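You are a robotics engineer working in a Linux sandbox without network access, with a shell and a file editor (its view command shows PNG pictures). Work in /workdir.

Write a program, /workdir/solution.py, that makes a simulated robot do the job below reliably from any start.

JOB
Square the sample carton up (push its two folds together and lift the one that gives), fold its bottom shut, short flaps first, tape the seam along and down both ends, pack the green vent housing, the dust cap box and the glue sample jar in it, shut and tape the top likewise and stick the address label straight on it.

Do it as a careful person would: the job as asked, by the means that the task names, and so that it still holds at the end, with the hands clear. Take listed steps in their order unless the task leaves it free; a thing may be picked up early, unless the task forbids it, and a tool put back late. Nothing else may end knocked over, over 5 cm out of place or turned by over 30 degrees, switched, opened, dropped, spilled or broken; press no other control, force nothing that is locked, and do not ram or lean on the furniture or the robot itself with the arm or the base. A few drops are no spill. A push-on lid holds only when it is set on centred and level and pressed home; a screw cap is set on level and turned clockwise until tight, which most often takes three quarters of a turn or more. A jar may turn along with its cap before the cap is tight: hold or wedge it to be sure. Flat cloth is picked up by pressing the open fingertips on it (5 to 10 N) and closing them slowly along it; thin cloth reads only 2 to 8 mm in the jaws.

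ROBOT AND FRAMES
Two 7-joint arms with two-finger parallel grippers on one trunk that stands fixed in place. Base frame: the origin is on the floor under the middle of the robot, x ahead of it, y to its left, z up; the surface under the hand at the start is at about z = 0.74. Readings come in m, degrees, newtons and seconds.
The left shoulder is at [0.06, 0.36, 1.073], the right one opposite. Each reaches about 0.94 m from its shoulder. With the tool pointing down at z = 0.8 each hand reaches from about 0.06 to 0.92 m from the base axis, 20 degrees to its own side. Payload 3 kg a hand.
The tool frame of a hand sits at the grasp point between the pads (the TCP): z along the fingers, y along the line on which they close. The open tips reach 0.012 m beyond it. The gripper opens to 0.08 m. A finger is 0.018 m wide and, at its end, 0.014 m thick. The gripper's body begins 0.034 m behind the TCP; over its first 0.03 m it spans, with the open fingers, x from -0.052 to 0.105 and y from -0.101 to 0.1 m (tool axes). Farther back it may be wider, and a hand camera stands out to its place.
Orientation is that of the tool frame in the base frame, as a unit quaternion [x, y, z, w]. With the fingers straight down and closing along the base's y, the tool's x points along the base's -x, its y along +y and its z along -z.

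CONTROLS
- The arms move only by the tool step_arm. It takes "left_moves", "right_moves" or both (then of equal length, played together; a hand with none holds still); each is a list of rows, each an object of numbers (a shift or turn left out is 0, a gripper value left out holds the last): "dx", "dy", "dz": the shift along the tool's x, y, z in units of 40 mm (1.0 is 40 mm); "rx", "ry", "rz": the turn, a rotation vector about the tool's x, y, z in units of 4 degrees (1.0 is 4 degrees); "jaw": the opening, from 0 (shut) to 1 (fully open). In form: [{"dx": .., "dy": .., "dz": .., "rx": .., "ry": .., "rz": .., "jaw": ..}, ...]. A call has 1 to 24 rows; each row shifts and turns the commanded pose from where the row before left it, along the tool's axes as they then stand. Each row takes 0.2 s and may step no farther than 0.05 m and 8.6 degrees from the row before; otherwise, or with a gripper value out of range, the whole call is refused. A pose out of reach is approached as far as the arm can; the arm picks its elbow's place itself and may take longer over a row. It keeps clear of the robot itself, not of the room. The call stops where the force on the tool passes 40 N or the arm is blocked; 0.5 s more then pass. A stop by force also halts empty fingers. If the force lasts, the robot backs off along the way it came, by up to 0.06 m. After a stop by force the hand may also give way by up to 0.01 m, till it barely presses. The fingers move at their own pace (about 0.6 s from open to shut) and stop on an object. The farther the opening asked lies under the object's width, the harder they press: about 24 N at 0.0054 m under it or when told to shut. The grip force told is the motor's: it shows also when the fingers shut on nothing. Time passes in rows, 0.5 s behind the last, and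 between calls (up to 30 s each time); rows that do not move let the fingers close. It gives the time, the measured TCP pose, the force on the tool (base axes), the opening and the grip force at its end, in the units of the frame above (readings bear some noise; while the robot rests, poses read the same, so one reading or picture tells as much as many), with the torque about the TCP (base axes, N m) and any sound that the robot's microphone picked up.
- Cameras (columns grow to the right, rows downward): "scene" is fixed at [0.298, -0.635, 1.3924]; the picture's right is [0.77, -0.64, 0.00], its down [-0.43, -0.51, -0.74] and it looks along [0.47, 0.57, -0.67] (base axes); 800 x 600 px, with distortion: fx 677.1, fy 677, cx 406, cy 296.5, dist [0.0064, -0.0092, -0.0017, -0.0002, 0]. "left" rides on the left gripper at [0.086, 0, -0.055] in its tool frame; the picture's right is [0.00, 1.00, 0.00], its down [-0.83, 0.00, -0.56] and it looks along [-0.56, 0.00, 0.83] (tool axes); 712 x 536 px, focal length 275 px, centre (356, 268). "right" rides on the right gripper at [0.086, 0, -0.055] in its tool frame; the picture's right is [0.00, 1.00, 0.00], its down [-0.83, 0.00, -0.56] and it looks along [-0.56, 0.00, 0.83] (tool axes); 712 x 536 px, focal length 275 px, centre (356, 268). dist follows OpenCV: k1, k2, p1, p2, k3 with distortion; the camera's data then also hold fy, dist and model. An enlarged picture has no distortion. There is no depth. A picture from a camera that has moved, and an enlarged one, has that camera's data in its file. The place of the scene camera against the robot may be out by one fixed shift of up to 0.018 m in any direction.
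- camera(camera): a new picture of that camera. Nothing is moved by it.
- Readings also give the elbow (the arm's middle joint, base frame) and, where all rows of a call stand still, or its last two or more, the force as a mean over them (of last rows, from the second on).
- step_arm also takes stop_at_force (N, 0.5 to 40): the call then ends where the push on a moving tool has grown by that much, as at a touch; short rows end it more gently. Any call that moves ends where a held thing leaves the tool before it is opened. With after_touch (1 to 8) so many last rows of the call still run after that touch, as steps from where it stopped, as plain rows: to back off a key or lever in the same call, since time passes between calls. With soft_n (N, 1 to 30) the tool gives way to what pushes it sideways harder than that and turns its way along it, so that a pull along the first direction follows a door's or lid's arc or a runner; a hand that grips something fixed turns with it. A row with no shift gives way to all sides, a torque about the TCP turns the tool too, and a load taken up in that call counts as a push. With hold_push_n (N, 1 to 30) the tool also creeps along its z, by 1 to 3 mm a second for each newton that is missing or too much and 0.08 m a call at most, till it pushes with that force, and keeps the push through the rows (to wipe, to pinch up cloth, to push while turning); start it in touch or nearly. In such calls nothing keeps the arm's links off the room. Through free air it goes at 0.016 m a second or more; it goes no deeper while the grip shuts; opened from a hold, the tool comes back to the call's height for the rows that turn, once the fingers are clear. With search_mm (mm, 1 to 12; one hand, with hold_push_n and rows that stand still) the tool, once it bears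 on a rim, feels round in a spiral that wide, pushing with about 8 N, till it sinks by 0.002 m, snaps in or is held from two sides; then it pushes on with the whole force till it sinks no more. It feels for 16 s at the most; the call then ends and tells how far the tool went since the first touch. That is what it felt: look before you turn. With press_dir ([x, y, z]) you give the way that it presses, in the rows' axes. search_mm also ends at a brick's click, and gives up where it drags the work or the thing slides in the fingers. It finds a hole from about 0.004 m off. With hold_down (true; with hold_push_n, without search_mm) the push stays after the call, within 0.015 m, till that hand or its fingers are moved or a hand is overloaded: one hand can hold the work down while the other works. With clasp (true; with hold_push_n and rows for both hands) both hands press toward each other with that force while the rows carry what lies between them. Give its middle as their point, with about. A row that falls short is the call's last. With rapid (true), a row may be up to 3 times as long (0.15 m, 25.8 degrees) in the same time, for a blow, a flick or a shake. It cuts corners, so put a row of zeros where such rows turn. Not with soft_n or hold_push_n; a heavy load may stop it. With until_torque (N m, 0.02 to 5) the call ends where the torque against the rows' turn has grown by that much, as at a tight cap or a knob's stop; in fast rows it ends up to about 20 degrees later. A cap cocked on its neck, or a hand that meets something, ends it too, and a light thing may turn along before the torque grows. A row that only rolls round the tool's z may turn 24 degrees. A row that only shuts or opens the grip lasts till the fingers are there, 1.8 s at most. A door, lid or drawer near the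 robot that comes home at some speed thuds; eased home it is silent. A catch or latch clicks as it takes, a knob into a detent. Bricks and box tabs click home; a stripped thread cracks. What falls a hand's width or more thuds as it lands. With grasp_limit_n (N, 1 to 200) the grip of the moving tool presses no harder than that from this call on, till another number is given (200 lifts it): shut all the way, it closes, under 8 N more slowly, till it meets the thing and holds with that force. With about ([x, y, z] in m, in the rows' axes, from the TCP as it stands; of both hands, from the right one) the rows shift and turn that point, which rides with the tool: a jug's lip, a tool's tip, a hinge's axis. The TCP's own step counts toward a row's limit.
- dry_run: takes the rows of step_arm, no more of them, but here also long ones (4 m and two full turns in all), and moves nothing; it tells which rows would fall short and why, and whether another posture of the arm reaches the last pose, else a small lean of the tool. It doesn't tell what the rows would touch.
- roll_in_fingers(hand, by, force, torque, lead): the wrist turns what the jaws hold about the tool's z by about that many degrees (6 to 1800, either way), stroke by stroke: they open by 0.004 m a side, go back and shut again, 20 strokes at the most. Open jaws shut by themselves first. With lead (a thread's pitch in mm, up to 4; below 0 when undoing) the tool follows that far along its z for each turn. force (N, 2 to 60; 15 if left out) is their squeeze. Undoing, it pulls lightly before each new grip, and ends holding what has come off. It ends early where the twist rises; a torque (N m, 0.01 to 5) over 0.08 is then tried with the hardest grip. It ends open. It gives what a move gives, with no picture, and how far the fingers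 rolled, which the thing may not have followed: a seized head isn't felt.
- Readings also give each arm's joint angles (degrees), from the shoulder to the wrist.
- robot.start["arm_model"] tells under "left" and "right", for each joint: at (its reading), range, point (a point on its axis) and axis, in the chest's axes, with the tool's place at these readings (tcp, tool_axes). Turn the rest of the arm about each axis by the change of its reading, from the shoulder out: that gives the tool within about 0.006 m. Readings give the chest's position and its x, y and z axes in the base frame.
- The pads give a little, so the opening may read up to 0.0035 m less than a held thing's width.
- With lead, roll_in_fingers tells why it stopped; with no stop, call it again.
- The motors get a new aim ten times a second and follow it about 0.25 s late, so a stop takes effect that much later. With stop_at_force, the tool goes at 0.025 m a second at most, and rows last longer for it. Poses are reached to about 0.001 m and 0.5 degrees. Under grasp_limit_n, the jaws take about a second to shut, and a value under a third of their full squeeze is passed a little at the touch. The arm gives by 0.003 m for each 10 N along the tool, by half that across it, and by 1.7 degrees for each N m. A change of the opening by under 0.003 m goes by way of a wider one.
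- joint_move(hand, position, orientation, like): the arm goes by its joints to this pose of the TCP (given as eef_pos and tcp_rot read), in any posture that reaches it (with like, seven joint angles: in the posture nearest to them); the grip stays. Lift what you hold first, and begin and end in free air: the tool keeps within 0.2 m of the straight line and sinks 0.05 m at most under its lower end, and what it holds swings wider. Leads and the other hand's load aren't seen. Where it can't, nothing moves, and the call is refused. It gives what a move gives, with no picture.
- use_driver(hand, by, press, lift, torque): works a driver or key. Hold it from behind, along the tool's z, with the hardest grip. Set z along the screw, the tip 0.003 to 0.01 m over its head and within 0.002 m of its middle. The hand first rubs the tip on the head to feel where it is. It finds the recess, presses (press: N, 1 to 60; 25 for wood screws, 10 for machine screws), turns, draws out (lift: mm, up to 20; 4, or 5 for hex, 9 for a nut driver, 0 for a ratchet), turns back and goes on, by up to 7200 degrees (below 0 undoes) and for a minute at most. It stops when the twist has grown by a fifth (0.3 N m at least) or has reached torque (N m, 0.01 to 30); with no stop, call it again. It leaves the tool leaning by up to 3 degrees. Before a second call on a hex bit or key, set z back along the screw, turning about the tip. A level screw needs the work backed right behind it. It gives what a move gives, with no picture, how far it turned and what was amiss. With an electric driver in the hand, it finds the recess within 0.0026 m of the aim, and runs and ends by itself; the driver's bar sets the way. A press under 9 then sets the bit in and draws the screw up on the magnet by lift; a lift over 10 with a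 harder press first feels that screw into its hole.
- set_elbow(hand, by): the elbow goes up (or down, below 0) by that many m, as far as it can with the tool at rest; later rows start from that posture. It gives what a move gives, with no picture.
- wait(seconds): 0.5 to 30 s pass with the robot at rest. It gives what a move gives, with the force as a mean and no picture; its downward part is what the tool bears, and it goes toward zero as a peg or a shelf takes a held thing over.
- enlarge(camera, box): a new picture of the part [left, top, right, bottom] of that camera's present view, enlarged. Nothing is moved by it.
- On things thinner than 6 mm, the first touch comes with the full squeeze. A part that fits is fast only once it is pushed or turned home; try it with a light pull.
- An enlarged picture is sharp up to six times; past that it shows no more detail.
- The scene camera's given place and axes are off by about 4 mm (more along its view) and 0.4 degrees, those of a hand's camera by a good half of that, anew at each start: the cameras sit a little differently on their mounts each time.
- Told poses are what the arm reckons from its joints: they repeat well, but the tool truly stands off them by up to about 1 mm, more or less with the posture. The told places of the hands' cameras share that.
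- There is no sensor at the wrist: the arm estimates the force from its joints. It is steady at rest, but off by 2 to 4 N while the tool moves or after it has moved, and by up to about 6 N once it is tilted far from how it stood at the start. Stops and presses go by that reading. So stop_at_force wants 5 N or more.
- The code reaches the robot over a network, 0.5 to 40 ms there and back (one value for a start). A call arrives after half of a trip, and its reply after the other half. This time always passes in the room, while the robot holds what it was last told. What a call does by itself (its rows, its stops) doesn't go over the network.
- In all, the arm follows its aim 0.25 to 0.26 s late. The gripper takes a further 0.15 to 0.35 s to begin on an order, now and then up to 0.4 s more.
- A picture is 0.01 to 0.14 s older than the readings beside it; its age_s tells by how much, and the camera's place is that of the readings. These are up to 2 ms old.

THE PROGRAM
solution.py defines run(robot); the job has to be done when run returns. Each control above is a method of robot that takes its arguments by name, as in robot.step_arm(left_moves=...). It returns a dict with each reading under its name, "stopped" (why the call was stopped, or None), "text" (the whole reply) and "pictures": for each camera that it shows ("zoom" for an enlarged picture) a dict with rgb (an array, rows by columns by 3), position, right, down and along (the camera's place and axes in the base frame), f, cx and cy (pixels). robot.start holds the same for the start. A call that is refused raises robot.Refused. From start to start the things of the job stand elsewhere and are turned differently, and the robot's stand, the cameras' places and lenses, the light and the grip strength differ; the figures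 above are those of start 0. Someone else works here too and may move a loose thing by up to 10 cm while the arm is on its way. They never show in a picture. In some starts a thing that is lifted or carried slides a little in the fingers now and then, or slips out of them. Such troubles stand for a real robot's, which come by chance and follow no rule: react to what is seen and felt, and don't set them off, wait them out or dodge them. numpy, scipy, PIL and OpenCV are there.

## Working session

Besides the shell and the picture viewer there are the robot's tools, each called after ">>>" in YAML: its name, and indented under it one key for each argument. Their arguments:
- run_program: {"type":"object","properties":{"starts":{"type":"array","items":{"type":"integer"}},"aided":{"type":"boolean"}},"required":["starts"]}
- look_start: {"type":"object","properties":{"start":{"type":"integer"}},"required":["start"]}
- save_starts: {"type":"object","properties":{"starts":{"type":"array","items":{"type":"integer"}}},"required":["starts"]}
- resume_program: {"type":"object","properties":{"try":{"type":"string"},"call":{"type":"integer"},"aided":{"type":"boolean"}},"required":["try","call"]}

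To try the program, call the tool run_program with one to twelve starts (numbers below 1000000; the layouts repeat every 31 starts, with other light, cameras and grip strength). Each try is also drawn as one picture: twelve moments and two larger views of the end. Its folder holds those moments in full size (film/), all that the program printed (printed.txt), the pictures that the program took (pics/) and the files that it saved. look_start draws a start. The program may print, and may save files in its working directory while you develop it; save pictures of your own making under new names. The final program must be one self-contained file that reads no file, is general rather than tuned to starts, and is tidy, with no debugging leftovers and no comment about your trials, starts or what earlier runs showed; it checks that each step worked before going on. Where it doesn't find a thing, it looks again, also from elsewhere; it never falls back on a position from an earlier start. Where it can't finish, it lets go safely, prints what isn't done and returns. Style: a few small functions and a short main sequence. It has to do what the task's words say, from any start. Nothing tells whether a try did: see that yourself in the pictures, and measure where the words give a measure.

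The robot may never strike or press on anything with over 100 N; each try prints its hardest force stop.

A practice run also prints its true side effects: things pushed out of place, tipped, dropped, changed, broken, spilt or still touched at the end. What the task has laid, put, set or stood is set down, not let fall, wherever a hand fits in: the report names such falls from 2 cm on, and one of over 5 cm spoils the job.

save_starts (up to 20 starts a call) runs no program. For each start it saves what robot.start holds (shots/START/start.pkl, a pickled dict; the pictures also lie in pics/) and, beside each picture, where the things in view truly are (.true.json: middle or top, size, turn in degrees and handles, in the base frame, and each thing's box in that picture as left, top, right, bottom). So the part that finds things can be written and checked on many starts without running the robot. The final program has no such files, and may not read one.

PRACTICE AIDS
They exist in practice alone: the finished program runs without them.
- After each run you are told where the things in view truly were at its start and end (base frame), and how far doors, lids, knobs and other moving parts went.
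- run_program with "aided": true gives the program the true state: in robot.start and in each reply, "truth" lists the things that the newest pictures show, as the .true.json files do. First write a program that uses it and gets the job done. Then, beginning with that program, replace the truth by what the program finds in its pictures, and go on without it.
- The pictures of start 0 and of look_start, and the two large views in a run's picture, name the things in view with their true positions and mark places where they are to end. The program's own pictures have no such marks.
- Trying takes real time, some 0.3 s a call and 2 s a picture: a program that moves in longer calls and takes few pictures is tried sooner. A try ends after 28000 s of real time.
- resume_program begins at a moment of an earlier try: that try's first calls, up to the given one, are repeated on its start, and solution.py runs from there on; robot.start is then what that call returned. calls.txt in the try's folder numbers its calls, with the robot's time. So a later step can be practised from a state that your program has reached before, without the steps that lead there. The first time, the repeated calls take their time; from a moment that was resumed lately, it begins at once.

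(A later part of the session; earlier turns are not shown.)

```bash
cd /workdir && sed -n 1,420p src/c_job.py
```

```text
# Handling the goods

HAND_OUTLINE = np.vstack([
    lattice((-0.009, 0.04, TIP), (0.009, 0.054, TIP)), lattice((-0.009, -0.054, TIP), (0.009, -0.04, TIP)),
    lattice((-0.01, 0.064, -0.025), (0.01, 0.064, -0.025)), lattice((-0.01, -0.064, -0.025), (0.01, -0.064, -0.025)),
    lattice((-0.021, -0.102, -0.06), (0.021, 0.102, -0.034), 0.026),
    lattice((-0.052, -0.015, -0.078), (-0.052, 0.015, -0.042), 0.018),
    lattice((0.072, -0.017, -0.043), (0.107, 0.017, -0.043), 0.018), lattice((-0.04, -0.04, -0.15), (0.04, 0.04, -0.11), 0.04)])
PACK_TILT = 30
ANY_TILT = (0, -12, -24, 15, 30)
PACKED = {HOUSING: (-0.01, 0.03, 0.04, 24), BOX: (-0.009, -0.006, 0.037, 2), JAR: (-0.049, 0.002, 0.041, 5)}
OPEN_CARTON = [(WORK, (0.28, 0.25, 0.15))]
STANDING = {(HOUSING, ON_SIDE): (0.03, 0.05), (BOX, ON_SIDE): (0.036, 0.05), (BOX, ON_END): (0.036, 0.09), (GUN, ON_SIDE): (0.048, 0.108)}
BENCH_FRONT = 0.545


def obstacles(bench, without=()):
    boxes = [(bench[name], size) for name, size in GOODS.items() if name in bench and name not in without]
    return boxes + OPEN_CARTON * (CARTON in bench) + [
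        (bench[LABEL] @ at(0.026), (0.118, 0.12, FEEDER_HEIGHT)), (bench[LABEL], (0.114, 0.076, FEEDER_HEIGHT)),
        (bench[GUN], (0.108, 0.108, 0.055)), (bench[GUN] @ at(-0.036, -0.03), (0.31, 0.045, 0.048)),
        (bench[NEIGHBOUR] @ at(y=0.295), (0.6, 0.4, 0.04))]


def grasp(name, spin, tilt):
    return rz(spin) @ at(z=GRIP_HEIGHT[name]) @ ry(tilt) @ DOWN


def margin(hand, pose, boxes):
    """The lesser of the room and the reach that the open hand has to spare at a pose."""
    spare = min(hand.reach_to_spare(pose), (150 - abs(hand.winding(pose))) / 1000, 0.02)
    return spare if spare < 0 else min(spare, clearance(transform(pose, HAND_OUTLINE), boxes))


def best_grasp(hands, bench, name, tilts):
    """The margin, the hand and the pose (relative to the good) of the best grasp."""
    boxes, options = obstacles(bench, [name]), []
    for hand, spin, tilt in product(hands, range(0, 360, 15 if name == JAR else 180), tilts):
        hold = grasp(name, spin, tilt)
        room = margin(hand, bench[name] @ hold, boxes)
        effort = abs(tilt) / 4000 + abs(hand.winding(bench[name] @ hold)) / 50000 - 0.012 * hand.side
        options.append((min(room, 10 * room - 0.045) - effort, room, hand, hold))
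    return max(options, key=lambda option: option[0])[1:]


def footprint(pose, name):
    length, width, _ = GOODS[name]
    return transform(pose, lattice((-length / 2, -width / 2, 0), (length / 2, width / 2, 0), 0.028))


def support(bench, outline):
    """How far a good is from tipping over an edge of the wooden top."""
    return min(outline[:, 0].min() - BENCH_FRONT, bench[NEIGHBOUR][1, 3] - 0.018 - outline[:, 1].mean())


def room_at(bench, name, pose):
    outline = footprint(pose, name)
    return min(clearance(outline, obstacles(bench, [name])), 3 * support(bench, outline))


def free_spot(arms, bench, name, hand, hold, border):
    """A place with room round it, left of the border if the hand reaches so far, from which the good can be packed."""
    earlier = [other for other in list(GOODS)[:list(GOODS).index(name)] if other in bench]
    boxes, boxes_later, options = obstacles(bench, [name]), obstacles(bench, [name, *earlier]) + OPEN_CARTON, []
    keep_free = [transform(bench[other] @ best_grasp([arms.left], bench, other, [PACK_TILT])[2], HAND_OUTLINE) for other in earlier]
    for x, y, spin in product(sweep(0.58, 0.82, 0.024), sweep(0.0, min(0.384, bench[NEIGHBOUR][1, 3] - 0.028), 0.024), range(0, 360, 30)):
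        spot = at(x, y, TABLE) @ rz(spin)
        outline = footprint(spot, name)
        room = min(clearance(outline, boxes) * 0.7, 2 * support(bench, outline), margin(hand, spot @ hold, boxes))
        if room > 0:
            packing = min([max(margin(arms.left, spot @ grasp(name, way, PACK_TILT), boxes_later) for way in (0, 180))]
                          + [clearance(points, [(spot, GOODS[name])]) for points in keep_free])
            room = min(room, max(packing, 0.004), np.interp(outline[:, 1].min() - border, [-0.2, 0, 0.008], [0, 0.002, 0.016]))
        effort = np.linalg.norm(spot[:2, 3] - (0.6, 0.3)) / 100 + abs(hand.winding(spot @ hold)) / 1e5
        options.append((min(room, 10 * room - 0.04) - effort, spot))
    return max(options, key=lambda option: option[0])[1]


def approach(bench, name, hand, hold, rises=(0.085, 0.03)):
    """Comes down over a thing, looking at each rise; tells whether it has stayed where it was."""
    height = ABOVE_ALL
    for rise in rises:
        hand.travel(hand.within_reach(at(z=rise) @ bench[name] @ hold), height, jaw=OPEN)
        here, height = hand.aim, TABLE
        if not (near(bench[name], find(bench, name, hand), 0.012, 6) and near(here, hand.aim, 0.001, 1)):
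            return False
    return True


def poke(hands, point, boxes):
    """The hand and the pose with which the shut fingertips best get to a point."""
    poses = [at(*point) @ rz(spin) @ ry(tilt) @ DOWN @ at(z=-TIP) for tilt, spin in product((0, 25, -25), range(0, 360, 30))]
    pose, hand = max(product(poses, hands), key=lambda option: margin(option[1], option[0], boxes))
    hand.arms.other(hand).park()
    return hand, pose


def slide(hand, top, shift):
    """Presses the shut fingertips on a thing's top and draws it along the table."""
    hand.travel(hand.within_reach(at(z=0.05) @ top), TABLE + 0.2, jaw=0, hold=3)
    hand.move(at(z=-0.006) @ top, step=0.003, stop_at_force=6)
    pressed = at(z=-0.003) @ hand.pose()
    hand.move(pressed, shift @ pressed, at(z=0.01) @ shift @ pressed, step=0.005)
    hand.move(hand.within_reach(at(z=0.07) @ hand.aim), jaw=OPEN, hold=2)


def slide_free(arms, bench, name):
    """Draws a hemmed-in good into the open."""
    shift = max((at(0.05 * cos(way), 0.05 * sin(way)) for way in range(60, 301, 15)), key=lambda s: room_at(bench, name, s @ bench[name]))
    slide(*poke(arms.hands, transform(bench[name], (0, 0, GOODS[name][2])), obstacles(bench, [name])), shift)
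    bench[name] = shift @ bench[name]
    arms.right.park()
    find(bench, name, arms.left)


def topple(hands, pose, thickness, height, boxes):
    """Tips a thing that stands on its edge over toward its -y; the fingertips follow its upper edge."""
    path = [transform(pose @ at(y=0.013 - thickness / 2) @ rx(angle), (0, thickness, height - 0.012)) for angle in sweep(0, 50)]
    before = path[0] + 0.016 * pose[:3, 1]
    hand, start = poke(hands, before, boxes)
    hand.travel(hand.within_reach(at(z=0.04) @ start), jaw=0, hold=3)
    hand.move(start, *(at(*point - before) @ start for point in path), step=0.006)
    hand.move(hand.within_reach(at(z=0.07) @ start))


def lay_flat(arms, bench, name):
    """Finds a good that has been lost, and tips it over if it stands on its edge."""
    arms.right.park()
    if CARTON in bench and find_inside(bench, name, arms.left):
        return
    for _ in range(4):
        lie = find_fallen(bench, name, arms.left)
        if (name, lie) not in STANDING:
            return
        pose = max((bench[name] @ rz(spin) for spin in (0, 180)), key=lambda p: room_at(bench, name, p @ at(y=-0.05)))
        topple(arms.hands, pose, *STANDING[name, lie], obstacles(bench, [name]))
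        arms.right.park()
    raise Failed(f"the {name} does not tip over")


def pick_up(arms, bench, name, hands, tilts):
    """Takes hold of a good; gives the hand and its pose relative to the good."""
    for _ in range(6):
        room, hand, hold = best_grasp(hands, bench, name, tilts)
        require(room > 0, f"no room to grasp the {name}")
        arms.other(hand).park()
        if approach(bench, name, hand, hold) and hand.lower_to(bench[name] @ hold):
            if 0.04 < hand.grip(0) < 0.056:
                return hand, hold
            hand.grip(OPEN)
    raise Failed(f"could not grasp the {name}")


def require_held(hand, name):
    require(hand.read("opening") > 0.012, f"the {name} has slipped out of the fingers")


def set_aside(arms, bench, name, border):
    for _ in range(3):
        if best_grasp(arms.hands, bench, name, ANY_TILT)[0] < 0.004:
            slide_free(arms, bench, name)
    hand, hold = pick_up(arms, bench, name, arms.hands, ANY_TILT)
    spot = free_spot(arms, bench, name, hand, hold, border)
    hand.travel(at(z=0.015) @ spot @ hold, TABLE + GRIP_HEIGHT[name] + 0.095, step=0.025)
    require_held(hand, name)
    hand.move(spot @ hold, step=0.004, stop_at_force=8)
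    hand.grip(OPEN)
    hand.move(at(z=0.085) @ hand.aim)
    bench[name] = spot
    find(bench, name, hand)


def clear_work_area(arms, bench):
    """Moves the goods that lie where the carton and the hands will be."""
    for _ in range(9):
        border = max(0.06, squaring_place(bench)[1, 3] + 0.27)
        in_the_way = [name for name in GOODS if footprint(bench[name], name)[:, 1].min() < border - 0.005]
        if not in_the_way:
            return
        name = max(in_the_way, key=lambda n: min(best_grasp(arms.hands, bench, n, (0, -12))[0], 0.01) + bench[n][1, 3] / 100)
        attempt(set_aside, arms, bench, name, border, mend=lambda: lay_flat(arms, bench, name))
    raise Failed("the goods are still in the way")


def inside(x, y, z, lean=0):
    """A grasp point in the open carton: the tilt lifts the camera over one wall, the lean lets the hand near an end."""
    return WORK @ at(x, y, z) @ rx(lean) @ ry(PACK_TILT) @ DOWN


def make_room(hand):
    """Lowers the shut fingers beside the housing and opens them, which slides it toward the carton's end."""
    hand.move(inside(-0.018, -0.011, 0.085), jaw=0, hold=3)
    require(not hand.move(inside(-0.018, -0.011, 0.027), step=0.005, stop_at_force=6), "there is no room beside the housing")
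    for width in sweep(0.016, OPEN, 0.016):
        require(hand.grip(width) > width - 0.004, "the housing does not slide")


def set_down_inside(hand, bench, name):
    x, y, z, lean = PACKED[name]
    hand.move(inside(x, y, z + 0.04, lean), step=0.02)
    require_held(hand, name)
    hand.move(inside(x, y, z, lean), step=0.004, stop_at_force=8)
    hand.grip(0.066)
    hand.move(inside(x, y, 0.085, lean), step=0.015)
    bench[name] = WORK @ at(x, y)


def carry_in(arms, bench, name):
    for other in [name, *GOODS, name]:
        if other in bench and best_grasp([arms.left], bench, name, [PACK_TILT])[0] < 0.004:
            attempt(set_aside, arms, bench, other, 0.08, mend=lambda: lay_flat(arms, bench, other))
    hand, _ = pick_up(arms, bench, name, [arms.left], [PACK_TILT])
    hand.travel(inside(0.2, 0, 0.21), TABLE + 0.21, step=0.03)
    hand.move(inside(-0.009, 0, 0.21, 2), inside(-0.009, 0, 0.12, 2), step=0.03)
    set_down_inside(hand, bench, name)


def move_inside(hand, bench, name):
    """Grasps a good where it lies in the carton, the box by its end, and sets it down in its place."""
    x, y = relative(WORK, bench[name])[:2, 3]
    half = GOODS[name][0] / 2 - 0.012
    x = np.clip(np.clip(x - half * (name == BOX), -0.05, -0.009), x - half, x + half)
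    y, lean = np.clip(y, -0.012, 0.03), np.interp(y, [-0.006, 0.012, 0.03], [3, 8, 24])
    hand.travel(inside(x, y, 0.085 + 0.03 * (name == JAR), lean), TABLE, jaw=0.074, hold=2)
    hand.lower_to(inside(x, y, GRIP_HEIGHT[name] + 0.006, lean))
    require(hand.grip(0) > 0.025, f"could not grasp the {name} in the carton")
    hand.move(at(z=0.01) @ hand.aim, step=0.005)
    set_down_inside(hand, bench, name)


def put_in(arms, bench, name):
    hand, fell_in = arms.left, is_inside(bench[name])
    if not fell_in:
        carry_in(arms, bench, name)
    if fell_in or name == BOX:
        move_inside(hand, bench, name)
    if name == HOUSING:
        make_room(hand)
    hand.move(inside(-0.02, 0, 0.11, 2), inside(-0.02, 0, 0.24), step=0.025)
    require(find_inside(bench, name, hand), f"the {name} is not in the carton")


def pack(arms, bench):
    flare(arms)
    for name in GOODS:
        attempt(put_in, arms, bench, name, mend=lambda: lay_flat(arms, bench, name))
        del bench[name]
    attempt(bring_to_work, arms, bench, RIM_UPRIGHT, FLARED)


# Squaring the carton up; the flat carton's pose lies under its lowest wall, with +y toward that wall's fold

AGAINST_STOP = at(0, 0.007)


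def squaring_place(bench):
    """Where the flat carton and the hands at its folds keep clear of the feeder and the gun."""
    area = np.vstack([lattice((-0.13, -0.28, 0), (0.13, 0.12, 0), 0.02), lattice((-0.103, -0.32, 0), (0.103, 0.17, 0), 0.02),
                      lattice((-0.017, -0.42, 0.03), (0.017, -0.34, 0.03), 0.02), lattice((-0.13, 0.12, 0.07), (0.13, 0.19, 0.07), 0.02)])
    boxes = obstacles(bench, GOODS)
    places = [at(x, y, TABLE) for x, y in product((0.645, 0.635, 0.625, 0.615), sweep(-0.25, -0.09, 0.005))]
    return max(places, key=lambda place: min(clearance(transform(place, area), boxes), 0.02)
               - np.linalg.norm(place[:2, 3] - (0.66, -0.22)) / 20)


def drag_into_place(arms, bench):
    hand, place = arms.right, squaring_place(bench)

    def over(flat, z):
        return flat @ at(0, -0.11, z + TIP) @ DOWN

    for _ in range(7):
        hand.travel(viewpoint(transform(bench[FLAT], (0, -0.08, 0)), 0, 0.33), jaw=OPEN)
        flat = find(bench, FLAT, hand)
        if near(flat, place, 0.01, 2.5):
            return
        hand.travel(over(flat, 0.022), TABLE + 0.15)
        hand.move(over(flat, 0.007), step=0.004, hold=1)
        hand.move(*(over(blend(flat, place, part), 0.007) for part in sweep(0, 1, 0.06)), step=0.01, hold=1)
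        bench[FLAT] = place
    raise Failed("the flat carton does not slide into place")


def at_fold(side, flat, angle, push, lift=0.0):
    """The fingertips' edges on the folds' creases when the end walls stand at an angle.

    The left hand is the stop; push is how far the right hand aims into its fold.
    """
    if side > 0:
        tilt = np.interp(angle, [20, 65], [10, 34])
        z = 0.018 * sin(tilt) + np.interp(angle, [4, 10, 30], [-0.0005, 0.0012, 0.003])
        return flat @ at(0, HALF_LENGTH + 0.003 * sin(angle), z + lift) @ abreast(1, tilt)
    y, z = push - HALF_LENGTH - 2 * HALF_WIDTH * cos(angle), 0.003 + 2 * HALF_WIDTH * sin(angle)
    return flat @ at(0, y, z + lift) @ abreast(-1, np.interp(angle, [10, 60], [20, 0]))


def break_open(arms, flat):
    """Pushes the two folds together and lifts the one that gives."""
    def arc(first, last, push=0.018):
        return [(flat, a, np.interp(a, [8, 25, 50, 90], [push, 0.011, 0.007, 0.005]))
                for a in sweep(first, last, 2 if last < 30 else 4)]

    arms.travel(at_fold, (flat, 2, -0.022, 0.02), TABLE + 0.15, jaw=0.05)
    arms.both(at_fold, *((flat, 2, -0.022, lift) for lift in (0.004, 0.003, 0.002, 0.001, 0)), step=0.004)
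    for push in (0.018, 0.022, 0.026):
        arms.both(at_fold, (flat, 2, -0.022), (flat, 2, 0.008), (flat, 4, push), step=0.004, hold=2)
        arms.both(at_fold, *arc(6, 28, push), hold=1)
        if arms.left.lag()[1] - arms.right.lag()[1] < 0.015:
            arms.both(at_fold, *arc(32, 84), hold=10)
            arms.both(at_fold, *arc(80, 32))
            arms.right.move(at_fold(-1, flat, 24, -0.02), at_fold(-1, flat, 24, -0.02, 0.1), step=0.015)
            return
        arms.both(at_fold, *arc(28, 2, 0.004))
    raise Failed("the folds do not give")


def overbend(arms, flat):
    """Takes the end walls well past upright, so that they spring back to about square."""
    def corner(angle, inset, rise):
        return flat @ at(0, inset - HALF_LENGTH - 2 * HALF_WIDTH * cos(angle), rise + 2 * HALF_WIDTH * sin(angle))

    def hook(side, angle, push):
        if side > 0:
            return at_fold(side, flat, angle, push)
        tilt = np.interp(angle, [60, 86], [14, 8])
        return corner(angle, push + 0.001 - 0.003 * sin(angle), -0.004) @ rx(tilt) @ DOWN @ at(0, OPEN / 2, -TIP)

    def on_top(angle, rise):
        return corner(angle, 0.078, rise) @ rx(4) @ DOWN @ at(0, -OPEN / 2, -TIP)

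    arms.right.travel(hook(-1, 18, -0.014), TABLE + 0.17, jaw=OPEN)
    arms.both(hook, *((a, np.interp(a, [18, 30, 90], [0, 0.006, 0.004])) for a in sweep(18, 86, 4)))
    arms.right.move(on_top(86, 0.001), step=0.003, hold=2)
    require(arms.right.lag()[2] > 0.002, "the walls have not come up")
    arms.left.move(at(0, 0.02, 0.04) @ arms.left.aim, flat @ at(0, 0.16, 0.15) @ abreast(1, 20), flat @ at(0, 0.32, 0.2) @ abreast(1, 20))
    arms.right.move(*(on_top(a, 0.001) for a in sweep(88, 128, 3)))
    arms.wait(8)
    arms.right.move(*(on_top(a, np.interp(a, [68, 100], [0.014, 0.004])) for a in sweep(124, 68, 4)))


def upend(arms, flat):
    """Clasps the lying tube by its end walls, which squares it, and stands it up with its bottom flaps on top."""
    tube = flat @ at(0, -0.019)

    def clasp(side, z, half, roll=-45):
        return tube @ at(z=z) @ ry(roll) @ at(0, side * half) @ abreast(side, 48)

    arms.travel(clasp, (0.17, 0.19), TABLE + 0.22, jaw=0.04)
    arms.both(clasp, (0.081, 0.155), step=0.02)
    arms.both(clasp, (0.081, 0.118), step=0.005, hold=1)
    require(arms.left.lag()[1] - arms.right.lag()[1] > 0.005, "the carton is not between the hands")
    arms.both(clasp, *((0.166, 0.118, roll) for roll in sweep(-45, 45)), step=0.02)
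    arms.both(clasp, (0.132, 0.118, 45), (0.132, 0.15, 45), step=0.008)
    arms.both(clasp, (0.22, 0.18, 30))
    return tube


def open_up(arms, bench):
    arms.left.park()
    drag_into_place(arms, bench)
    break_open(arms, bench[FLAT] @ AGAINST_STOP)
    overbend(arms, bench[FLAT] @ AGAINST_STOP)


def square_up(arms, bench):
    attempt(open_up, arms, bench)
    bench[CARTON] = upend(arms, bench[FLAT] @ AGAINST_STOP)
    attempt(bring_to_work, arms, bench, RIM_INVERTED)


# Folding; the standing carton's +y runs along the seam toward the left hand, and rim is its short creases' height


def bring_to_work(arms, bench, rim, flap=UPRIGHT):
    """Carries the open carton to the work place by its two short flaps."""
    def pinch(side, carton, rise):
        return carton @ at(0, side * (HALF_LENGTH + 0.0015), rim + rise) @ rx(-side * 8) @ at(z=0.062) @ DOWN @ rz(90 + 90 * side)

    for _ in range(3):
        start = find_carton(arms, bench, rim, flap)
        arms.travel(pinch, (start, 0.05), jaw=0.06)
        arms.both(pinch, (start, 0), step=0.02)
        arms.both(pinch, (start, 0), jaw=0)
        held = all(hand.read("opening") > 0.001 for hand in arms.hands)
        if held:
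            arms.both(pinch, *((blend(start, WORK, part), 0.005) for part in sweep(0, 1, 0.06)), (WORK, 0), hold=2)
            held = all(hand.read("opening") > 0.001 for hand in arms.hands)
        bench[CARTON] = WORK if held else start
        arms.play({hand: [hand.aim] for hand in arms.hands}, jaw=0.04)
        arms.play({hand: [at(z=0.05) @ hand.aim] for hand in arms.hands})
        if held:
            return
    raise Failed("could not carry the carton by its flaps")


def on_flap(side, crease, half, angle, radius, tilt, pad=False):
    """The inner fingertip on a flap that is bent inward by an angle, the hand leaning outward."""
    y = half - radius * sin(angle) + 0.003 * cos(angle) * (not pad)
    z = radius * cos(angle) + 0.003 * sin(angle) * (not pad)
    finger = OPEN / 2 + np.interp(angle + tilt, [80, 110], [0.014, 0]) * (not pad)
    return crease @ at(0, side * y, z) @ rx(-side * tilt) @ DOWN @ at(0, side * finger, -TIP)


def fold_short_flaps(arms, carton, rim):
    """Bends them far into the carton and holds them there, so that they spring back to level."""
    def outside(side, y, z):
        return carton @ at(0, side * y, rim + z) @ DOWN @ rz(90 + 90 * side)

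    def push(side, angle):
        radius, tilt = np.interp(angle, [0, 70, 100], [0.045, 0.038, 0.028]), np.interp(angle, [10, 80, 120], [0, 10, 5])
        return on_flap(side, carton @ at(z=rim), HALF_LENGTH, angle, radius, tilt) @ rz(90 + 90 * side)

    arms.travel(outside, (0.148, 0.112), TABLE + rim + 0.112, jaw=0, hold=2)
    arms.both(outside, (0.148, 0.072), (0.178, 0.057))
    arms.both(outside, (0.178, 0.057), jaw=OPEN)
    arms.both(push, *zip(sweep(0, 158, 6)))
    arms.wait(9)
    arms.both(push, *zip(sweep(150, 60, 10)))
    arms.both(outside, (0.148, 0.112))
    require(all(short_flap_angle(hand, carton @ at(z=rim)) > 77 for hand in arms.hands), "the short flaps do not stay down")
```

```bash
cd /workdir && sed -n 420,800p src/c_job.py
```

```text
    require(all(short_flap_angle(hand, carton @ at(z=rim)) > 77 for hand in arms.hands), "the short flaps do not stay down")


def fold_long_flaps(arms, carton, rim):
    def push(side, angle, rise=0.0):
        radius, tilt = np.interp(angle, [-72, -50, 0, 90], [0.08, 0.066, 0.05, 0.038]), np.interp(angle, [-48, 0, 60], [33, 10, 22])
        return on_flap(side, carton @ at(z=rim + LONG_CREASE + rise) @ rz(-90), HALF_WIDTH, angle, radius, tilt)

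    first = -72 if rim == RIM_UPRIGHT else -24
    arms.travel(push, (first, 0.07), TABLE + rim + 0.12, jaw=OPEN)
    arms.both(push, *zip(sweep(first, 88, 6)), step=0.025)
    arms.wait(5)
    arms.both(push, *zip(sweep(80, 20, 10)), (20, 0.06))


def fold_shut(arms, bench, rim):
    attempt(fold_short_flaps, arms, bench[CARTON], rim)
    fold_long_flaps(arms, bench[CARTON], rim)


def flare(arms):
    """Bends the long top flaps outward to let a hand in."""
    def pull(side, angle, rise=0.0):
        crease = WORK @ at(z=RIM_UPRIGHT + LONG_CREASE + rise) @ rz(-90)
        return on_flap(side, crease, HALF_WIDTH, angle, 0.06, np.interp(angle, [-60, 0], [0, 12]), pad=True)

    arms.travel(pull, (12, 0.05), TABLE + 0.23, jaw=OPEN)
    arms.both(pull, *zip(sweep(12, -88, 6)), step=0.02)
    arms.wait(7)
    arms.both(pull, *zip(sweep(-80, -20, 10)), (-20, 0.06))


def turn_over(arms, bench):
    """Clasps the carton by its long walls and rolls it end over end onto its taped bottom."""
    carton = find_carton(arms, bench, RIM_INVERTED, SHUT)

    def clasp(side, z, half, tilt, roll=0):
        edge = 0.009 * np.clip((90 - tilt) / 10, -1, 1)
        return carton @ at(0, 0.018, z) @ rz(-90) @ ry(roll) @ at(0, side * half, edge) @ abreast(side, tilt, edge)

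    arms.travel(clasp, (0.26, 0.15, 20), jaw=0.06)
    arms.both(clasp, (0.19, 0.12, 70), (0.108, 0.1, 75))
    arms.both(clasp, (0.108, 0.077, 75), step=0.005, hold=1)
    require((arms.left.lag() - arms.right.lag()) @ carton[:3, 0] > 0.004, "the carton is not between the hands")
    arms.both(clasp, *((0.2, 0.077, 90, roll) for roll in sweep(0, 180, 6)), (0.12, 0.077, 118, 180), (0.09, 0.077, 118, 180), step=0.02)
    arms.both(clasp, (0.075, 0.077, 118, 180), step=0.005, hold=1)
    arms.both(clasp, (0.08, 0.1, 118, 180), step=0.008)
    arms.both(clasp, (0.24, 0.11, 110, 180), *((0.24, 0.12, 90, roll) for roll in sweep(180, 0, 45)), (0.26, 0.14, 20))
    bench[CARTON] = carton @ at(0, 0.036)
    attempt(bring_to_work, arms, bench, RIM_UPRIGHT)


# Taping

GUN_HOME = "place of the tape gun"
GUN_SPOT = at(0.66, -0.56, TABLE) @ rz(-10)
GUN_WAYPOINT = at(0.65, -0.52, 1.0) @ DOWN
CREEP = 0.0004  # how far the gun sinks in the fingers for each degree that it is twisted in them


class Roller:
    """The roller of the gun in the right hand; its places are y (along the seam) and z from the middle of the lid."""

    def __init__(self, hand, lid):
        self.hand, self.lid, self.length = hand, lid, 0.1805

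    def pose(self, y, z, lean=0, twist=0, x=0.0):
        """The hand's pose when the gun leans forward and is twisted in the fingers, which give like a spring."""
        grip = self.lid @ at(x, y, z) @ rx(-lean) @ at(-0.002, -0.0325, self.length)
        return grip @ ry(90) @ rz(180) @ ry(-GUN_LEAN) @ rz(twist)

    def go(self, *stations, step=0.006):
        """Moves the roller; tells whether tape was heard coming off the roll."""
        self.hand.arms.heard = ""
        self.hand.move(*(self.pose(*station) for station in stations), step=step, hold=2)
        require_held(self.hand, GUN)
        return "rip" in self.hand.arms.heard

    def stick(self, *stations):
        """Tries one station after the other until tape is heard to take; gives the last one tried."""
        return next((station for station in stations if self.go(station, step=0.003)), stations[-1])

    def withdraw(self):
        y, z = self.felt()
        if y > 0.1:
            self.hand.move(self.pose(0.165, max(z, -0.02), 25), self.pose(0.16, 0.04, 5), self.pose(0.04, 0.04, x=-0.06), self.pose(0, 0.04, x=-0.18))
        else:
            self.hand.move(at(z=0.04 - z) @ self.hand.aim, self.pose(y, 0.04, x=-0.18), step=0.02)

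    def felt(self):
        """Where the roller really is."""
        return relative(self.lid, self.hand.pose() @ relative(self.pose(0, 0), self.lid))[1:3, 3]


def handy_place(hand, gun):
    """Where the gun has to lie for the hand to reach its grip."""
    return hand.within_reach(at(z=0.01) @ gun @ GUN_GRIP) @ np.linalg.inv(at(z=0.01) @ GUN_GRIP)


def slide_gun(hand, start, end):
    """Shifts the gun along the table by the end of its handle."""
    hold = at(-0.059) @ GUN_GRIP
    if not near(start, end, 0.008, 1):
        hand.move(at(z=0.05) @ start @ hold, start @ hold, jaw=0.055, step=0.02, hold=2)
        hand.grip(0)
        hand.move(end @ hold, step=0.008, hold=1)
        hand.grip(0.055)
        hand.move(at(z=0.1) @ hand.aim)


def turn_gun(hand, gun, upturned):
    """Lifts the gun by its handle's end, so lightly held that it dangles, and lays it down with the roll on top."""
    def laying(spin, slope):
        handle_end = transform(GUN_SPOT @ at(0.16, -0.0265) @ ry(slope), (-0.285, 0, 0.031))
        return at(*handle_end) @ rz(heading(GUN_SPOT)) @ ry(-0.6 * slope) @ rz(spin) @ DOWN

    def lifting(spin):
        return gun @ at(-0.168, 0.0265 if upturned else -0.0265, 0.029) @ rz(spin + 180 * upturned) @ DOWN

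    spin = min((0, 180), key=lambda s: max(abs(hand.winding(lifting(s))), abs(hand.winding(laying(s, 0)))))
    hand.travel(at(z=0.05) @ lifting(spin), TABLE + 0.24, jaw=0.06)
    require(hand.lower_to(lifting(spin)), "the gun's handle is not where it was seen")
    hand.move(hand.aim, jaw=0, hold=12, grasp_limit_n=7)
    try:
        hand.move(at(*0.168 * gun[:2, 0], 0.31) @ hand.aim, step=0.012, hold=3)
    finally:
        hand.move(hand.aim, jaw=0, hold=3, grasp_limit_n=200)
    hand.travel(at(z=0.04) @ laying(spin, 60), TABLE + 0.31, step=0.02)
    require_held(hand, GUN)
    hand.move(*(laying(spin, slope) for slope in sweep(60, 0, 3)), step=0.015, hold=2)
    hand.grip(0.06)


def fetch_gun(arms, bench):
    """Finds the gun again and, if it has fallen, lays it so that it can be grasped."""
    hand = arms.right
    arms.left.park()
    for _ in range(8):
        lie, gun = find_fallen(bench, GUN, hand), bench[GUN]
        if lie == ON_SIDE:
            topple([hand], gun, *STANDING[GUN, lie], OPEN_CARTON)
        elif not lie and (near(gun, bench.get(GUN_HOME, gun), 0.05, 20) or near(gun, GUN_SPOT, 0.1, 30)):
            return
        elif near(gun, GUN_SPOT, 0.04, 180):
            turn_gun(hand, gun, lie == UPTURNED)
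        else:
            slide(*poke([hand], transform(gun, (0, 0, 0.058)), OPEN_CARTON), at(*(GUN_SPOT - gun)[:2, 3]))
    raise Failed("could not lay the tape gun ready")


def take_gun(hand, bench):
    for _ in range(5):
        if not approach(bench, GUN, hand, GUN_GRIP, (0.16, 0.05)):
            continue
        gun = bench[GUN]
        bench.setdefault(GUN_HOME, gun)
        if not near(gun, handy_place(hand, gun), 0.008, 1):
            bench[GUN] = handy_place(hand, gun)
            slide_gun(hand, gun, bench[GUN])
            continue
        hand.move(at(z=0.035) @ gun @ GUN_GRIP, jaw=0.055, hold=1)
        if hand.lower_to(gun @ GUN_GRIP) and abs(hand.grip(0) - 0.022) < 0.005:
            hand.move(at(z=0.1) @ hand.aim, step=0.02)
            return
        hand.grip(0.055)
    raise Failed("could not grasp the tape gun")


def put_gun_back(hand, bench):
    gun = handy_place(hand, bench[GUN_HOME])
    hand.move(GUN_WAYPOINT, at(z=0.07) @ gun @ GUN_GRIP)
    require_held(hand, GUN)
    hand.move(at(z=0.012) @ gun @ GUN_GRIP, step=0.02)
    hand.move(at(z=-0.001) @ gun @ GUN_GRIP, step=0.004, hold=2)
    hand.grip(0.055)
    hand.move(at(z=0.1) @ hand.aim)
    bench[GUN] = bench.pop(GUN_HOME)
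    slide_gun(hand, gun, bench[GUN])


def hold_down(hand, place):
    """Presses both fingertips on the long flaps and makes sure that these lie shut."""
    pose = place @ abreast(1, 30, -0.008)
    hand.move(at(z=0.045) @ pose)
    hand.move(at(z=-0.012) @ pose, step=0.007, hold=2)
    require(abs(hand.pose()[2, 3] - pose[2, 3]) < 0.006, "the long flaps do not lie shut")


def straighten_gun(roller):
    """Nudges the gun against the long wall, as it droops in the fingers, and takes it before the far end."""
    hand = roller.hand
    hand.move(GUN_WAYPOINT, roller.pose(-0.11, -0.03, x=-0.18))
    require_held(hand, GUN)
    hand.settle()
    hand.move(roller.pose(-0.1, -0.03, x=-0.15), roller.pose(-0.1, -0.03, x=-0.112), step=0.006, hold=2)
    hand.move(roller.pose(-0.1, -0.03, x=-0.125), roller.pose(-0.16, -FAR_TAIL, x=-0.12), roller.pose(-0.155, -FAR_TAIL), step=0.03)


def tape_far_end(roller):
    """Rolls up the far end wall; the hand keeps twisting to press, and a weak grip takes more twist."""
    lean, twist = -12, np.interp(roller.hand.read("gripper_force"), [17, 20, 25, 30], [12, 8, 4, 1])
    laid = roller.go((-0.144, -FAR_TAIL, lean), (-0.131, -FAR_TAIL, lean), step=0.004)
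    y = roller.felt()[0] + 0.005
    if not (roller.go(*((y, -FAR_TAIL, lean, part) for part in sweep(0, twist, 2))) or laid):
        twist = roller.stick(*((y, -FAR_TAIL, lean, twist + more) for more in (3, 6)))[3]
    for z in (-0.027, -0.008):
        twist = roller.stick(*((y, z, lean, min(20, twist + more)) for more in (2, 5)))[3]
    roller.go(*((y, z, lean, part) for part in sweep(twist, 0, 3)))
    roller.length += CREEP * twist


def tape_top(roller, holder):
    roller.go((-0.14, 0, -12), (-0.135, 0.028, -10), (-0.11, 0.028, -8), (-0.11, 0.007, -8))
    roller.length += roller.felt()[1] - 0.0125
    roller.go((-0.11, 0.009, -8), (-0.06, 0.009, -8))
    require(roller.hand.read("opening") < 0.025, "the roller sticks on the top")
    holder.move(at(z=0.055) @ holder.aim, step=0.01)
    hold_down(holder, roller.lid @ at(0.066, 0.04) @ rz(-90))
    along = ((y, np.interp(y, [-0.06, 0.04, 0.12], [-8, 0, 32])) for y in sweep(-0.06, 0.118, 0.006))
    roller.go(*((y, 0.009 - lean / 30000, lean) for y, lean in along))


def tape_near_end(roller):
    """Rolls down the near end wall, pushing nearly along the handle, and tips the blade onto the tape."""
    steep = np.interp(roller.hand.read("gripper_force"), [17, 26], [92, 74])
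    over_edge = ((0.124 + 0.016 * sin(a), 0.012 * cos(a), np.interp(a, [0, 90], [32, steep])) for a in sweep(0, 90, 10))
    roller.go(*over_edge, (0.14, -0.008, steep))
    roller.hand.settle()
    roller.go((0.131, -0.008, steep), step=0.003)
    y = roller.felt()[0] - 0.004
    roller.go((y, -0.008, steep))
    for z in (-0.027, -NEAR_TAIL):
        roller.stick((y - 0.001, z, steep), (y - 0.003, z - 0.003, steep))
    for lean in (60, 50, 44, 40, 36, 33, 30):
        roller.go(*((y, -NEAR_TAIL, part, np.interp(part, [45, 70], [-4, 0])) for part in sweep(steep, lean)), step=0.015)
        steep, cut = lean, roller.hand.arms.heard.endswith("snap") and lean < 50
        if cut:
            break
    roller.go((y + 0.005, -NEAR_TAIL, lean), (0.165, -NEAR_TAIL, lean))
    require(cut, "the tape is not cut")


def tape_seam(arms, bench, rim):
    left, right = arms.hands
    lid = bench[CARTON] @ at(z=rim + LID)
    roller = Roller(right, lid)
    right.park()
    left.travel(lid @ at(0, 0.065, 0.085) @ abreast(1, 30, -0.008), lid[2, 3] + 0.1, jaw=OPEN)
    hold_down(left, lid @ at(0, 0.065))
    take_gun(right, bench)
    try:
        straighten_gun(roller)
        tape_far_end(roller)
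        tape_top(roller, left)
        tape_near_end(roller)
    finally:
        left.move(at(z=0.05) @ left.aim, at(0, 0.12, 0.15) @ left.aim, step=0.02)
        require_held(right, GUN)
        roller.withdraw()
        put_gun_back(right, bench)
    check_tape(arms, lid)


def tape(arms, bench, rim):
    attempt(tape_seam, arms, bench, rim, mend=lambda: fetch_gun(arms, bench))


# The label; its pose has +x from the free end toward the feeder

def by_tab(label, peeled, pitch, skew):
    """The pinch on the label's free end when that is bent up by pitch and a further length is peeled off."""
    return label @ at(peeled - 0.019) @ ry(pitch) @ at(-0.031 - peeled) @ rz(-skew) @ ry(-90) @ rz(-90) @ DOWN


def pinch_skew(hand, label):
    """The least slant of the pinch that keeps the wrist bent and the hand clear of the carton."""
    bend = heading(label) - bearing(label[:3, 3] - hand.shoulder)
    return np.clip(bend - np.clip(bend, np.interp(label[1, 3], [0.05, 0.15], [13, 20]), np.interp(label[1, 3], [0, 0.05], [15, 45])), -24, 43)


def peel_label(arms, bench):
    hand = arms.left
    for _ in range(3):
        hand.travel(viewpoint(transform(bench[LABEL], (0, 0, FEEDER_HEIGHT)), -30, 0.22, 40), jaw=OPEN)
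        label = find(bench, LABEL, hand) @ at(z=FEEDER_HEIGHT)
        skew = pinch_skew(hand, label)
        pinch = at(z=0.001) @ by_tab(label, 0, 35, skew)
        around = at(*label[:3, :3] @ (-0.006, 0, -0.011)) @ pinch
        hand.travel(at(*label[:3, :3] @ (-0.028, 0, 0.006)) @ around, TABLE + 0.24, jaw=0.04)
        hand.move(around, pinch, step=0.005)
        hand.grip(0.008)
        hand.grip(0)
        hand.move(by_tab(label, 0, 50, skew), by_tab(label, 0.12, 50, skew), step=0.006)
        if not label_on_feeder(hand, label):
            return skew
        hand.grip(OPEN)
    raise Failed("could not peel the label off")


def stick_label(arms, bench):
    carton = find_carton(arms, bench, RIM_UPRIGHT, SHUT)
    label = carton @ at(0.036, 0.024, RIM_UPRIGHT + LID) @ rz(-90)
    left, right = arms.hands

    def dab(x, y, z):
        return label @ at(x, y, z + 0.007) @ rz(-30) @ ry(34) @ rz(-150) @ DOWN @ at(z=-TIP)

    right.park()
    skew = peel_label(arms, bench)
    left.travel(by_tab(label @ at(0.034, 0, 0.09), 0, 45, skew), TABLE + 0.26)
    left.move(by_tab(label @ at(0.034, 0, 0.065), 0, 45, skew), by_tab(label @ at(0.016, 0, 0.038), 0, 45, skew),
              by_tab(label @ at(z=0.002), 0, 57 + skew / 10, skew), step=0.005)
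    right.travel(at(0, -0.08, 0.04) @ dab(0.046, -0.014, 0.012), TABLE + 0.2, jaw=0)
    right.move(dab(0.046, -0.014, 0.012), step=0.02)
    right.move(dab(0.046, -0.014, -0.006), step=0.004, hold=3)
    left.grip(0.02)
    free = at(*label[:3, :3] @ (-0.006, 0, 0.01)) @ left.aim
    left.move(free, at(*label[:3, :3] @ (-0.045, 0, 0)) @ free, step=0.003)
    left.move(at(*label[:3, :3] @ (-0.08, 0.1, 0.1)) @ free)
    left.park()
    for x, y in ((0, -0.018), (-0.038, -0.018), (-0.038, 0.018), (0, 0.018), (0.038, 0.018)):
        right.move(at(z=0.018) @ right.aim, dab(x, y, 0.012), dab(x, y, -0.006), step=0.006, hold=3)
    right.move(at(z=0.03) @ right.aim, step=0.01)
    check_label(right, label)


# The job

def let_go(arms):
    """Sets down whatever a hand still holds, opens the fingers and lifts them clear."""
    for hand in arms.hands:
        with suppress(Failed, arms.robot.Refused):
            if hand.read("gripper_force") > 8 and 0.012 < hand.read("opening") < 0.06:
                hand.move(at(z=TABLE + 0.02 - hand.aim[2, 3]) @ hand.aim, step=0.005, stop_at_force=8)
        with suppress(Failed, arms.robot.Refused):
            hand.grip(min(OPEN, hand.read("opening") + 0.02))
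        with suppress(Failed, arms.robot.Refused):
            hand.move(*hand.route(hand.aim, ABOVE_ALL)[:1], step=0.02)


def attempt(step, arms, *arguments, mend=None):
    """Does a step, and again if it fails; mend, if given, first puts right what the failure has left."""
    for again in range(4):
        try:
            if again and mend:
                mend()
            return step(arms, *arguments)
        except Failed as trouble:
            print(f"Trouble: {trouble}.")
            let_go(arms)
    raise Failed(f"{step.__name__.replace('_', ' ')} does not work")


def run(robot):
    arms, bench = Arms(robot), {}
    steps = [("find the things", lambda: survey(arms, bench)),
             ("clear the work area", lambda: clear_work_area(arms, bench)),
             ("square the carton up", lambda: square_up(arms, bench)),
             ("fold the bottom", lambda: fold_shut(arms, bench, RIM_INVERTED)),
             ("tape the bottom", lambda: tape(arms, bench, RIM_INVERTED)),
             ("turn the carton over", lambda: turn_over(arms, bench)),
             ("pack the goods", lambda: pack(arms, bench)),
             ("fold the top", lambda: fold_shut(arms, bench, RIM_UPRIGHT)),
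             ("tape the top", lambda: tape(arms, bench, RIM_UPRIGHT)),
             ("stick the label on", lambda: stick_label(arms, bench))]
    steps = choose(steps, arms, bench)
    try:
        while steps:
            begin(steps[0][0], arms, bench)
            steps[0][1]()
            steps.pop(0)
        for hand in arms.hands:
            hand.park()
    except (Failed, robot.Refused) as trouble:
        print(f"Stopped: {trouble}. Not done: {', '.join(name for name, _ in steps)}.")
        failed(arms)
        let_go(arms)
```

```bash
cd /workdir && cat dev/log.py; echo ------; cat dev/x_fall.py; echo -----; cat sm; echo ----; cat fl
```

```text
# ---- development log
import pickle, sys, traceback
np.set_printoptions(precision=4, suppress=True, linewidth=200)
LOG, LOOKS, TRUTH, FRESH, COUNT = [], [], {}, {}, [0]
NAMES = {HOUSING: "green vent housing", BOX: "dust cap box", JAR: "glue sample jar", GUN: "red tape gun", LABEL: "address label", FLAT: "sample carton"}
def log(*a): LOG.append(" ".join(str(x) for x in a))
def where():
    f = sys._getframe(1); out = []
    while f:
        n = f.f_code.co_name
        if n == "_run" or n == "run": break
        if n not in ("play", "move", "both", "call", "<lambda>", "attempt", "look", "_play", "go", "_go", "_look", "<genexpr>"): out.append(n)
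        f = f.f_back
    return "<".join(out[:2])
def ints(v): return ",".join(str(int(round(x))) for x in v)
DROPS, LASTR = {}, [None]   # function name -> list of row counts (while holding) after which the jaws are opened; None skips a carry
def fault(robot, kw):
    f, names = sys._getframe(1), []
    while f: names.append(f.f_code.co_name); f = f.f_back
    key = next((k for k in DROPS if k in names and DROPS[k]), None); hs = [h for h in ("left", "right") if h + "_moves" in kw]
    if not key or len(hs) > 1 or not LASTR[0] or key == "carry_in" and ("set_aside" in names or "pick_up" in names): return
    h = hs[0]; rows = kw[h + "_moves"]
    if not (LASTR[0][h + "_gripper_force"] > 8 and LASTR[0][h + "_opening"] > .012): return
    k = DROPS[key][0]
    if k >= len(rows): DROPS[key][0] -= len(rows); return
    DROPS[key].pop(0); rows = rows[:k] + [{**r, "jaw": LASTR[0][h + "_opening"] / .08 + .12} for r in (rows[k:] + [{}] * 3)[:3]]
    robot.step_arm(**{h + "_moves": rows[:24]}); COUNT[0] += 1
    return {**robot.step_arm(**{h + "_moves": [{"jaw": 0.0}]}), "stopped": f"injected drop in row {k}"}
class Spy:
    def __init__(s, robot): s._r = robot; s.start = robot.start; s.Refused = robot.Refused; s.take(robot.start)
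    def take(s, r):
        FRESH.clear(); FRESH.update({t["name"].replace("sample carton ", ""): t for t in r.get("truth", [])}); TRUTH.update(FRESH)
    def __getattr__(s, name):
        def call(**kw):
            r = fault(s._r, kw) if name == "step_arm" and DROPS else None
            r = r or getattr(s._r, name)(**kw); COUNT[0] += 1; s.take(r); LASTR[0] = r
            extra = [l[:170] for l in r["text"].split("\n") if l and not (l.startswith(("left_", "right_", "chest", "clock", "stops so far", "hardest press")) or "joints allow" in l)]
            if name in ("camera", "enlarge"):
                for cam, p in r["pictures"].items():
                    if p: LOOKS.append(dict(tag=where(), call=COUNT[0], cam=cam, position=p["position"], truth=dict(FRESH)))
            elif extra: log("   !", COUNT[0], where(), *extra)
            return r
        return call
def state():
    g = lambda n: f"{FRESH[n]['now']:.0f}" if n in FRESH else "?"
    c = FRESH.get("sample carton")
    return (f"c[{ints(np.array(c['centre']) * 1000)} {c['yaw']:.0f} {c['tilt']}]" if c else "") + " w" + (g("left wall") if "left wall" in FRESH else g("right wall")) + "".join(" " + e[0] + ",".join(g(f"{w} {e} flap") for w in ("left", "right", "front", "back")) for e in ("bottom", "top"))
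_play0 = Arms.play
def _play(self, paths, *a, **kw):
    try: return _play0(self, paths, *a, **kw)
    finally:
        AIMS[COUNT[0]] = [h.aim.tolist() for h in self.hands]
        log(f"#{COUNT[0]} {self.reply['clock']:.0f}s {where()}", *(f"{h.name[0].upper()}[{ints(h.pose()[:3, 3] * 1000)}] e{ints(h.lag() * 1000)} F{ints(h.read('force'))} o{h.read('opening') * 1000:.1f} q({ints(h.read('joint angles'))})" for h in paths), "|", state())
Arms.play = _play
_go0 = Roller.go
def _go(s, *st, **k):
    v = _go0(s, *st, **k); LOG[-1] = LOG[-1].split("|")[0] + f"aim {st[-1][0]*1000:.1f},{st[-1][1]*1000:.1f},{ints(st[-1][2:])} felt {(s.felt() * 1000).round(1)} rot {difference(s.hand.aim, s.hand.pose())[1][2]:.2f} len {s.length*1000:.1f} g {s.hand.read('gripper_force'):.0f}"; return v
Roller.go = _go
_settle0 = Hand.settle
def _settle(self):
    _settle0(self); AIMS[COUNT[0]] = [h.aim.tolist() for h in self.arms.hands]
Hand.settle = _settle
def true_pose(name, src=TRUTH):
    if name == FLAT and "left wall" in src and src is TRUTH and not MOCK:
        a, b = (np.array(src[n]["centre"]) for n in ("left wall", "back wall")); return at(a[0], a[1], TABLE) @ rz(bearing(a - b) - 90) @ at(0, -.04)
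    t = src[NAMES[name]]; pose = at(*t["centre"][:2], TABLE) @ rz(t["yaw"] + (90 if name in (FLAT, LABEL) else 0))
    return pose @ at(.036, .008) if name == GUN else pose
FIRST, LAST, BENCH, AIM, AIMS, BASE, MOCK = 0, 99, {}, None, {}, 0, False
CAL = None
def resync(arms):
    for h, c in zip(arms.hands, CAL or ()): h.camera, h.gain = map(np.array, c)
    for h, a in zip(arms.hands, AIM or ()): h.aim = np.array(a)
def choose(steps, arms, bench):
    resync(arms)
    bench.update({k: at(v[0], v[1], TABLE) @ rz(v[2]) for k, v in BENCH.items()})
    if FIRST > 2: bench.setdefault(CARTON, WORK)
    return steps[FIRST:LAST + 1]
def begin(name, arms, bench):
    AIMS[-1] = [(np.array(h.camera).tolist(), np.array(h.gain).tolist()) for h in arms.hands]
    log(f"== {name} (call {COUNT[0]})", {k: (round(float(v[0, 3]), 4), round(float(v[1, 3]), 4), round(float(heading(v)), 1)) for k, v in bench.items() if isinstance(k, str)})
def failed(arms): log("FAILED", [f.name for f in traceback.extract_tb(sys.exc_info()[2])][2:], sys.exc_info()[1])
if "sight" in globals():
    _sight0, _fe0, _sf0, _tc0, _lg0 = sight, fit_edges, short_flap_angle, tape_cover, let_go
    def sight(view, bench, name, lie=None):
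        s, p = _sight0(view, bench, name, lie); e = ""
        if NAMES[name] in FRESH: T = true_pose(name, FRESH); e = f"err {ints(difference(T, p)[0][:2] * 1000)},{wrap(heading(p) - heading(T), 180):.0f}"
        log(f"   see {name}{' ' + lie if lie else ''} {s:.2f} at {ints(p[:2, 3] * 1000)},{heading(p):.0f} {e}"); return s, p
    def fit_edges(views, edges, guess, spans):
        s, p = _fe0(views, edges, guess, spans)
        if len(views) > 1: log(f"   see carton {s:.2f} off {ints(difference(guess, p)[0][:2] * 1000)},{difference(guess, p)[1][2]:.1f}")
        return s, p
    def short_flap_angle(*a): v = _sf0(*a); log("   see flap", v); return v
    def tape_cover(*a): v = _tc0(*a); log("   see tape", ints(np.array(v) * 100)); return v
    def let_go(arms): log("   TROUBLE", sys.exc_info()[1]); _lg0(arms)
_run = run
def run(robot):
    COUNT[0] = BASE; AIMS[BASE] = AIM
    try: _run(Spy(robot))
    except Exception: log("CRASH", traceback.format_exc()[-1200:]); print("CRASH")
    open("log.txt", "w").write("\n".join(LOG) + "\n"); pickle.dump(LOOKS, open("looks.pkl", "wb")); pickle.dump(AIMS, open("aims.pkl", "wb"))
------
_ch = choose
def choose(steps, arms, bench):
    steps = _ch(steps, arms, bench); rng = np.random.default_rng(int(abs(arms.left.aim[0, 3]) * 1e4))
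    def safe(f, *a):
        try: f(*a)
        except Failed as e: log("   X", f.__name__, e); let_go(arms)
    def truth(name): t = TRUTH.get(NAMES[name]); log("   TRUE", name, t["centre"], t["yaw"], t["tilt"], NAMES[name] in FRESH)
    def drop_gun():
        DROPS["straighten_gun"] = [int(rng.integers(8, 22))]
        take_gun(arms.right, bench); straighten_gun(Roller(arms.right, WORK @ at(z=rng.choice([RIM_INVERTED, RIM_UPRIGHT]) + LID)))
    def guns():
        arms.left.park()
        for i in range(3):
            safe(drop_gun); safe(fetch_gun, arms, bench); truth(GUN)
    def drop_good(name, roll):
        hand, hold = pick_up(arms, bench, name, [arms.left], (0, 15, -12))
        spot = max((at(x, y, TABLE) for x, y in product(sweep(.64, .78, .02), sweep(.1, .26, .02))), key=lambda p: room_at(bench, name, p))
        hand.travel(at(z=.15) @ spot @ DOWN, TABLE + .15); hand.move(at(z=.15) @ spot @ rx(-roll) @ DOWN); hand.grip(OPEN); hand.move(at(z=.2) @ spot @ DOWN)
    def goods():
        global find_inside
        find_inside = lambda *a: False
        for roll in (60, 75):
            for name in (JAR, BOX, HOUSING):
                safe(drop_good, name, roll + rng.uniform(-8, 8)); safe(lay_flat, arms, bench, name); truth(name)
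    return steps[:4] + [("tape the bottom", guns), ("pack the goods", goods)]
-----
#!/usr/bin/env python3
# sm RUN : one-screen summary of each try of that run
import sys, glob, re
for D in sorted(glob.glob(f'/workdir/runs/{sys.argv[1]}*')):
    L = open(D + '/log.txt').read().split('\n') if glob.glob(D + '/log.txt') else []; n = ''; out = []; big = (0, '')
    for l in L:
        if l.startswith('#'):
            n = l.split()[0]
            for f in re.findall(r' F(-?\d+),(-?\d+),(-?\d+)', l): big = max(big, (round(sum(int(x) ** 2 for x in f) ** .5), n + l.split()[2].split('<')[0]))
        m = re.match(r'   see (.*?) (\d\.\d\d) (.*)', l)
        if m:
            e = re.search(r'(?:err|off) (-?\d+),(-?\d+)', l)
            if float(m[2]) < .68 or e and max(abs(int(e[1])), abs(int(e[2]))) > 5: out.append(n + l[2:])
        elif re.search(r'TROUBLE|FAILED|CRASH|Error|see flap ([0-7]\d?|8[01])\.|see tape (?!100,100,100)', l) or l.startswith('   !') and not re.search(r'heard: (rip(, )?|snap)+$', l): out.append(n + ' ' + l.strip()[:170])
    print(D.split('/')[-1], 'calls', n, 'grip', re.findall(r' g (\d+)', '\n'.join(L))[:1], 'maxF', big, 'snaps', re.findall(r'! (\d+ \w+).*snap', '\n'.join(L)), open(D + '/printed.txt').read()[:300])
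    for o in out[:14]: print('   ', o)
----
#!/usr/bin/env python3
# fl RUNDIR a b: compact log: sightings grouped, only notable moves
import sys,re,glob
D=glob.glob('/workdir/runs/'+sys.argv[1]+'*')[0]; a,b=int(sys.argv[2]),int(sys.argv[3]); n=0; see=[]; keep=sys.argv[4] if len(sys.argv)>4 else 'XXX'
def flush():
    global see
    if see: best=max(see); print(f'  {n} see',best[1],best[2],'|',' '.join(s[0] for s in see))
    see=[]
for l in open(D+'/log.txt'):
    l=l.rstrip()
    m=re.match(r'   see (.*?) (\d\.\d\d) at (.*)',l)
    if not m: flush()
    if l.startswith('#'): n=int(l.split()[0][1:])
    if not a<=n<=b: continue
    if m: see.append((m[2],m[1],m[3]))
    elif not l.startswith('#'): print(re.sub(r' \{.*|; the commanded.*','',l)[:130])
    elif re.search(keep,l.split()[2]): print(re.sub(r' q\(.*|<\w+','',l))
```

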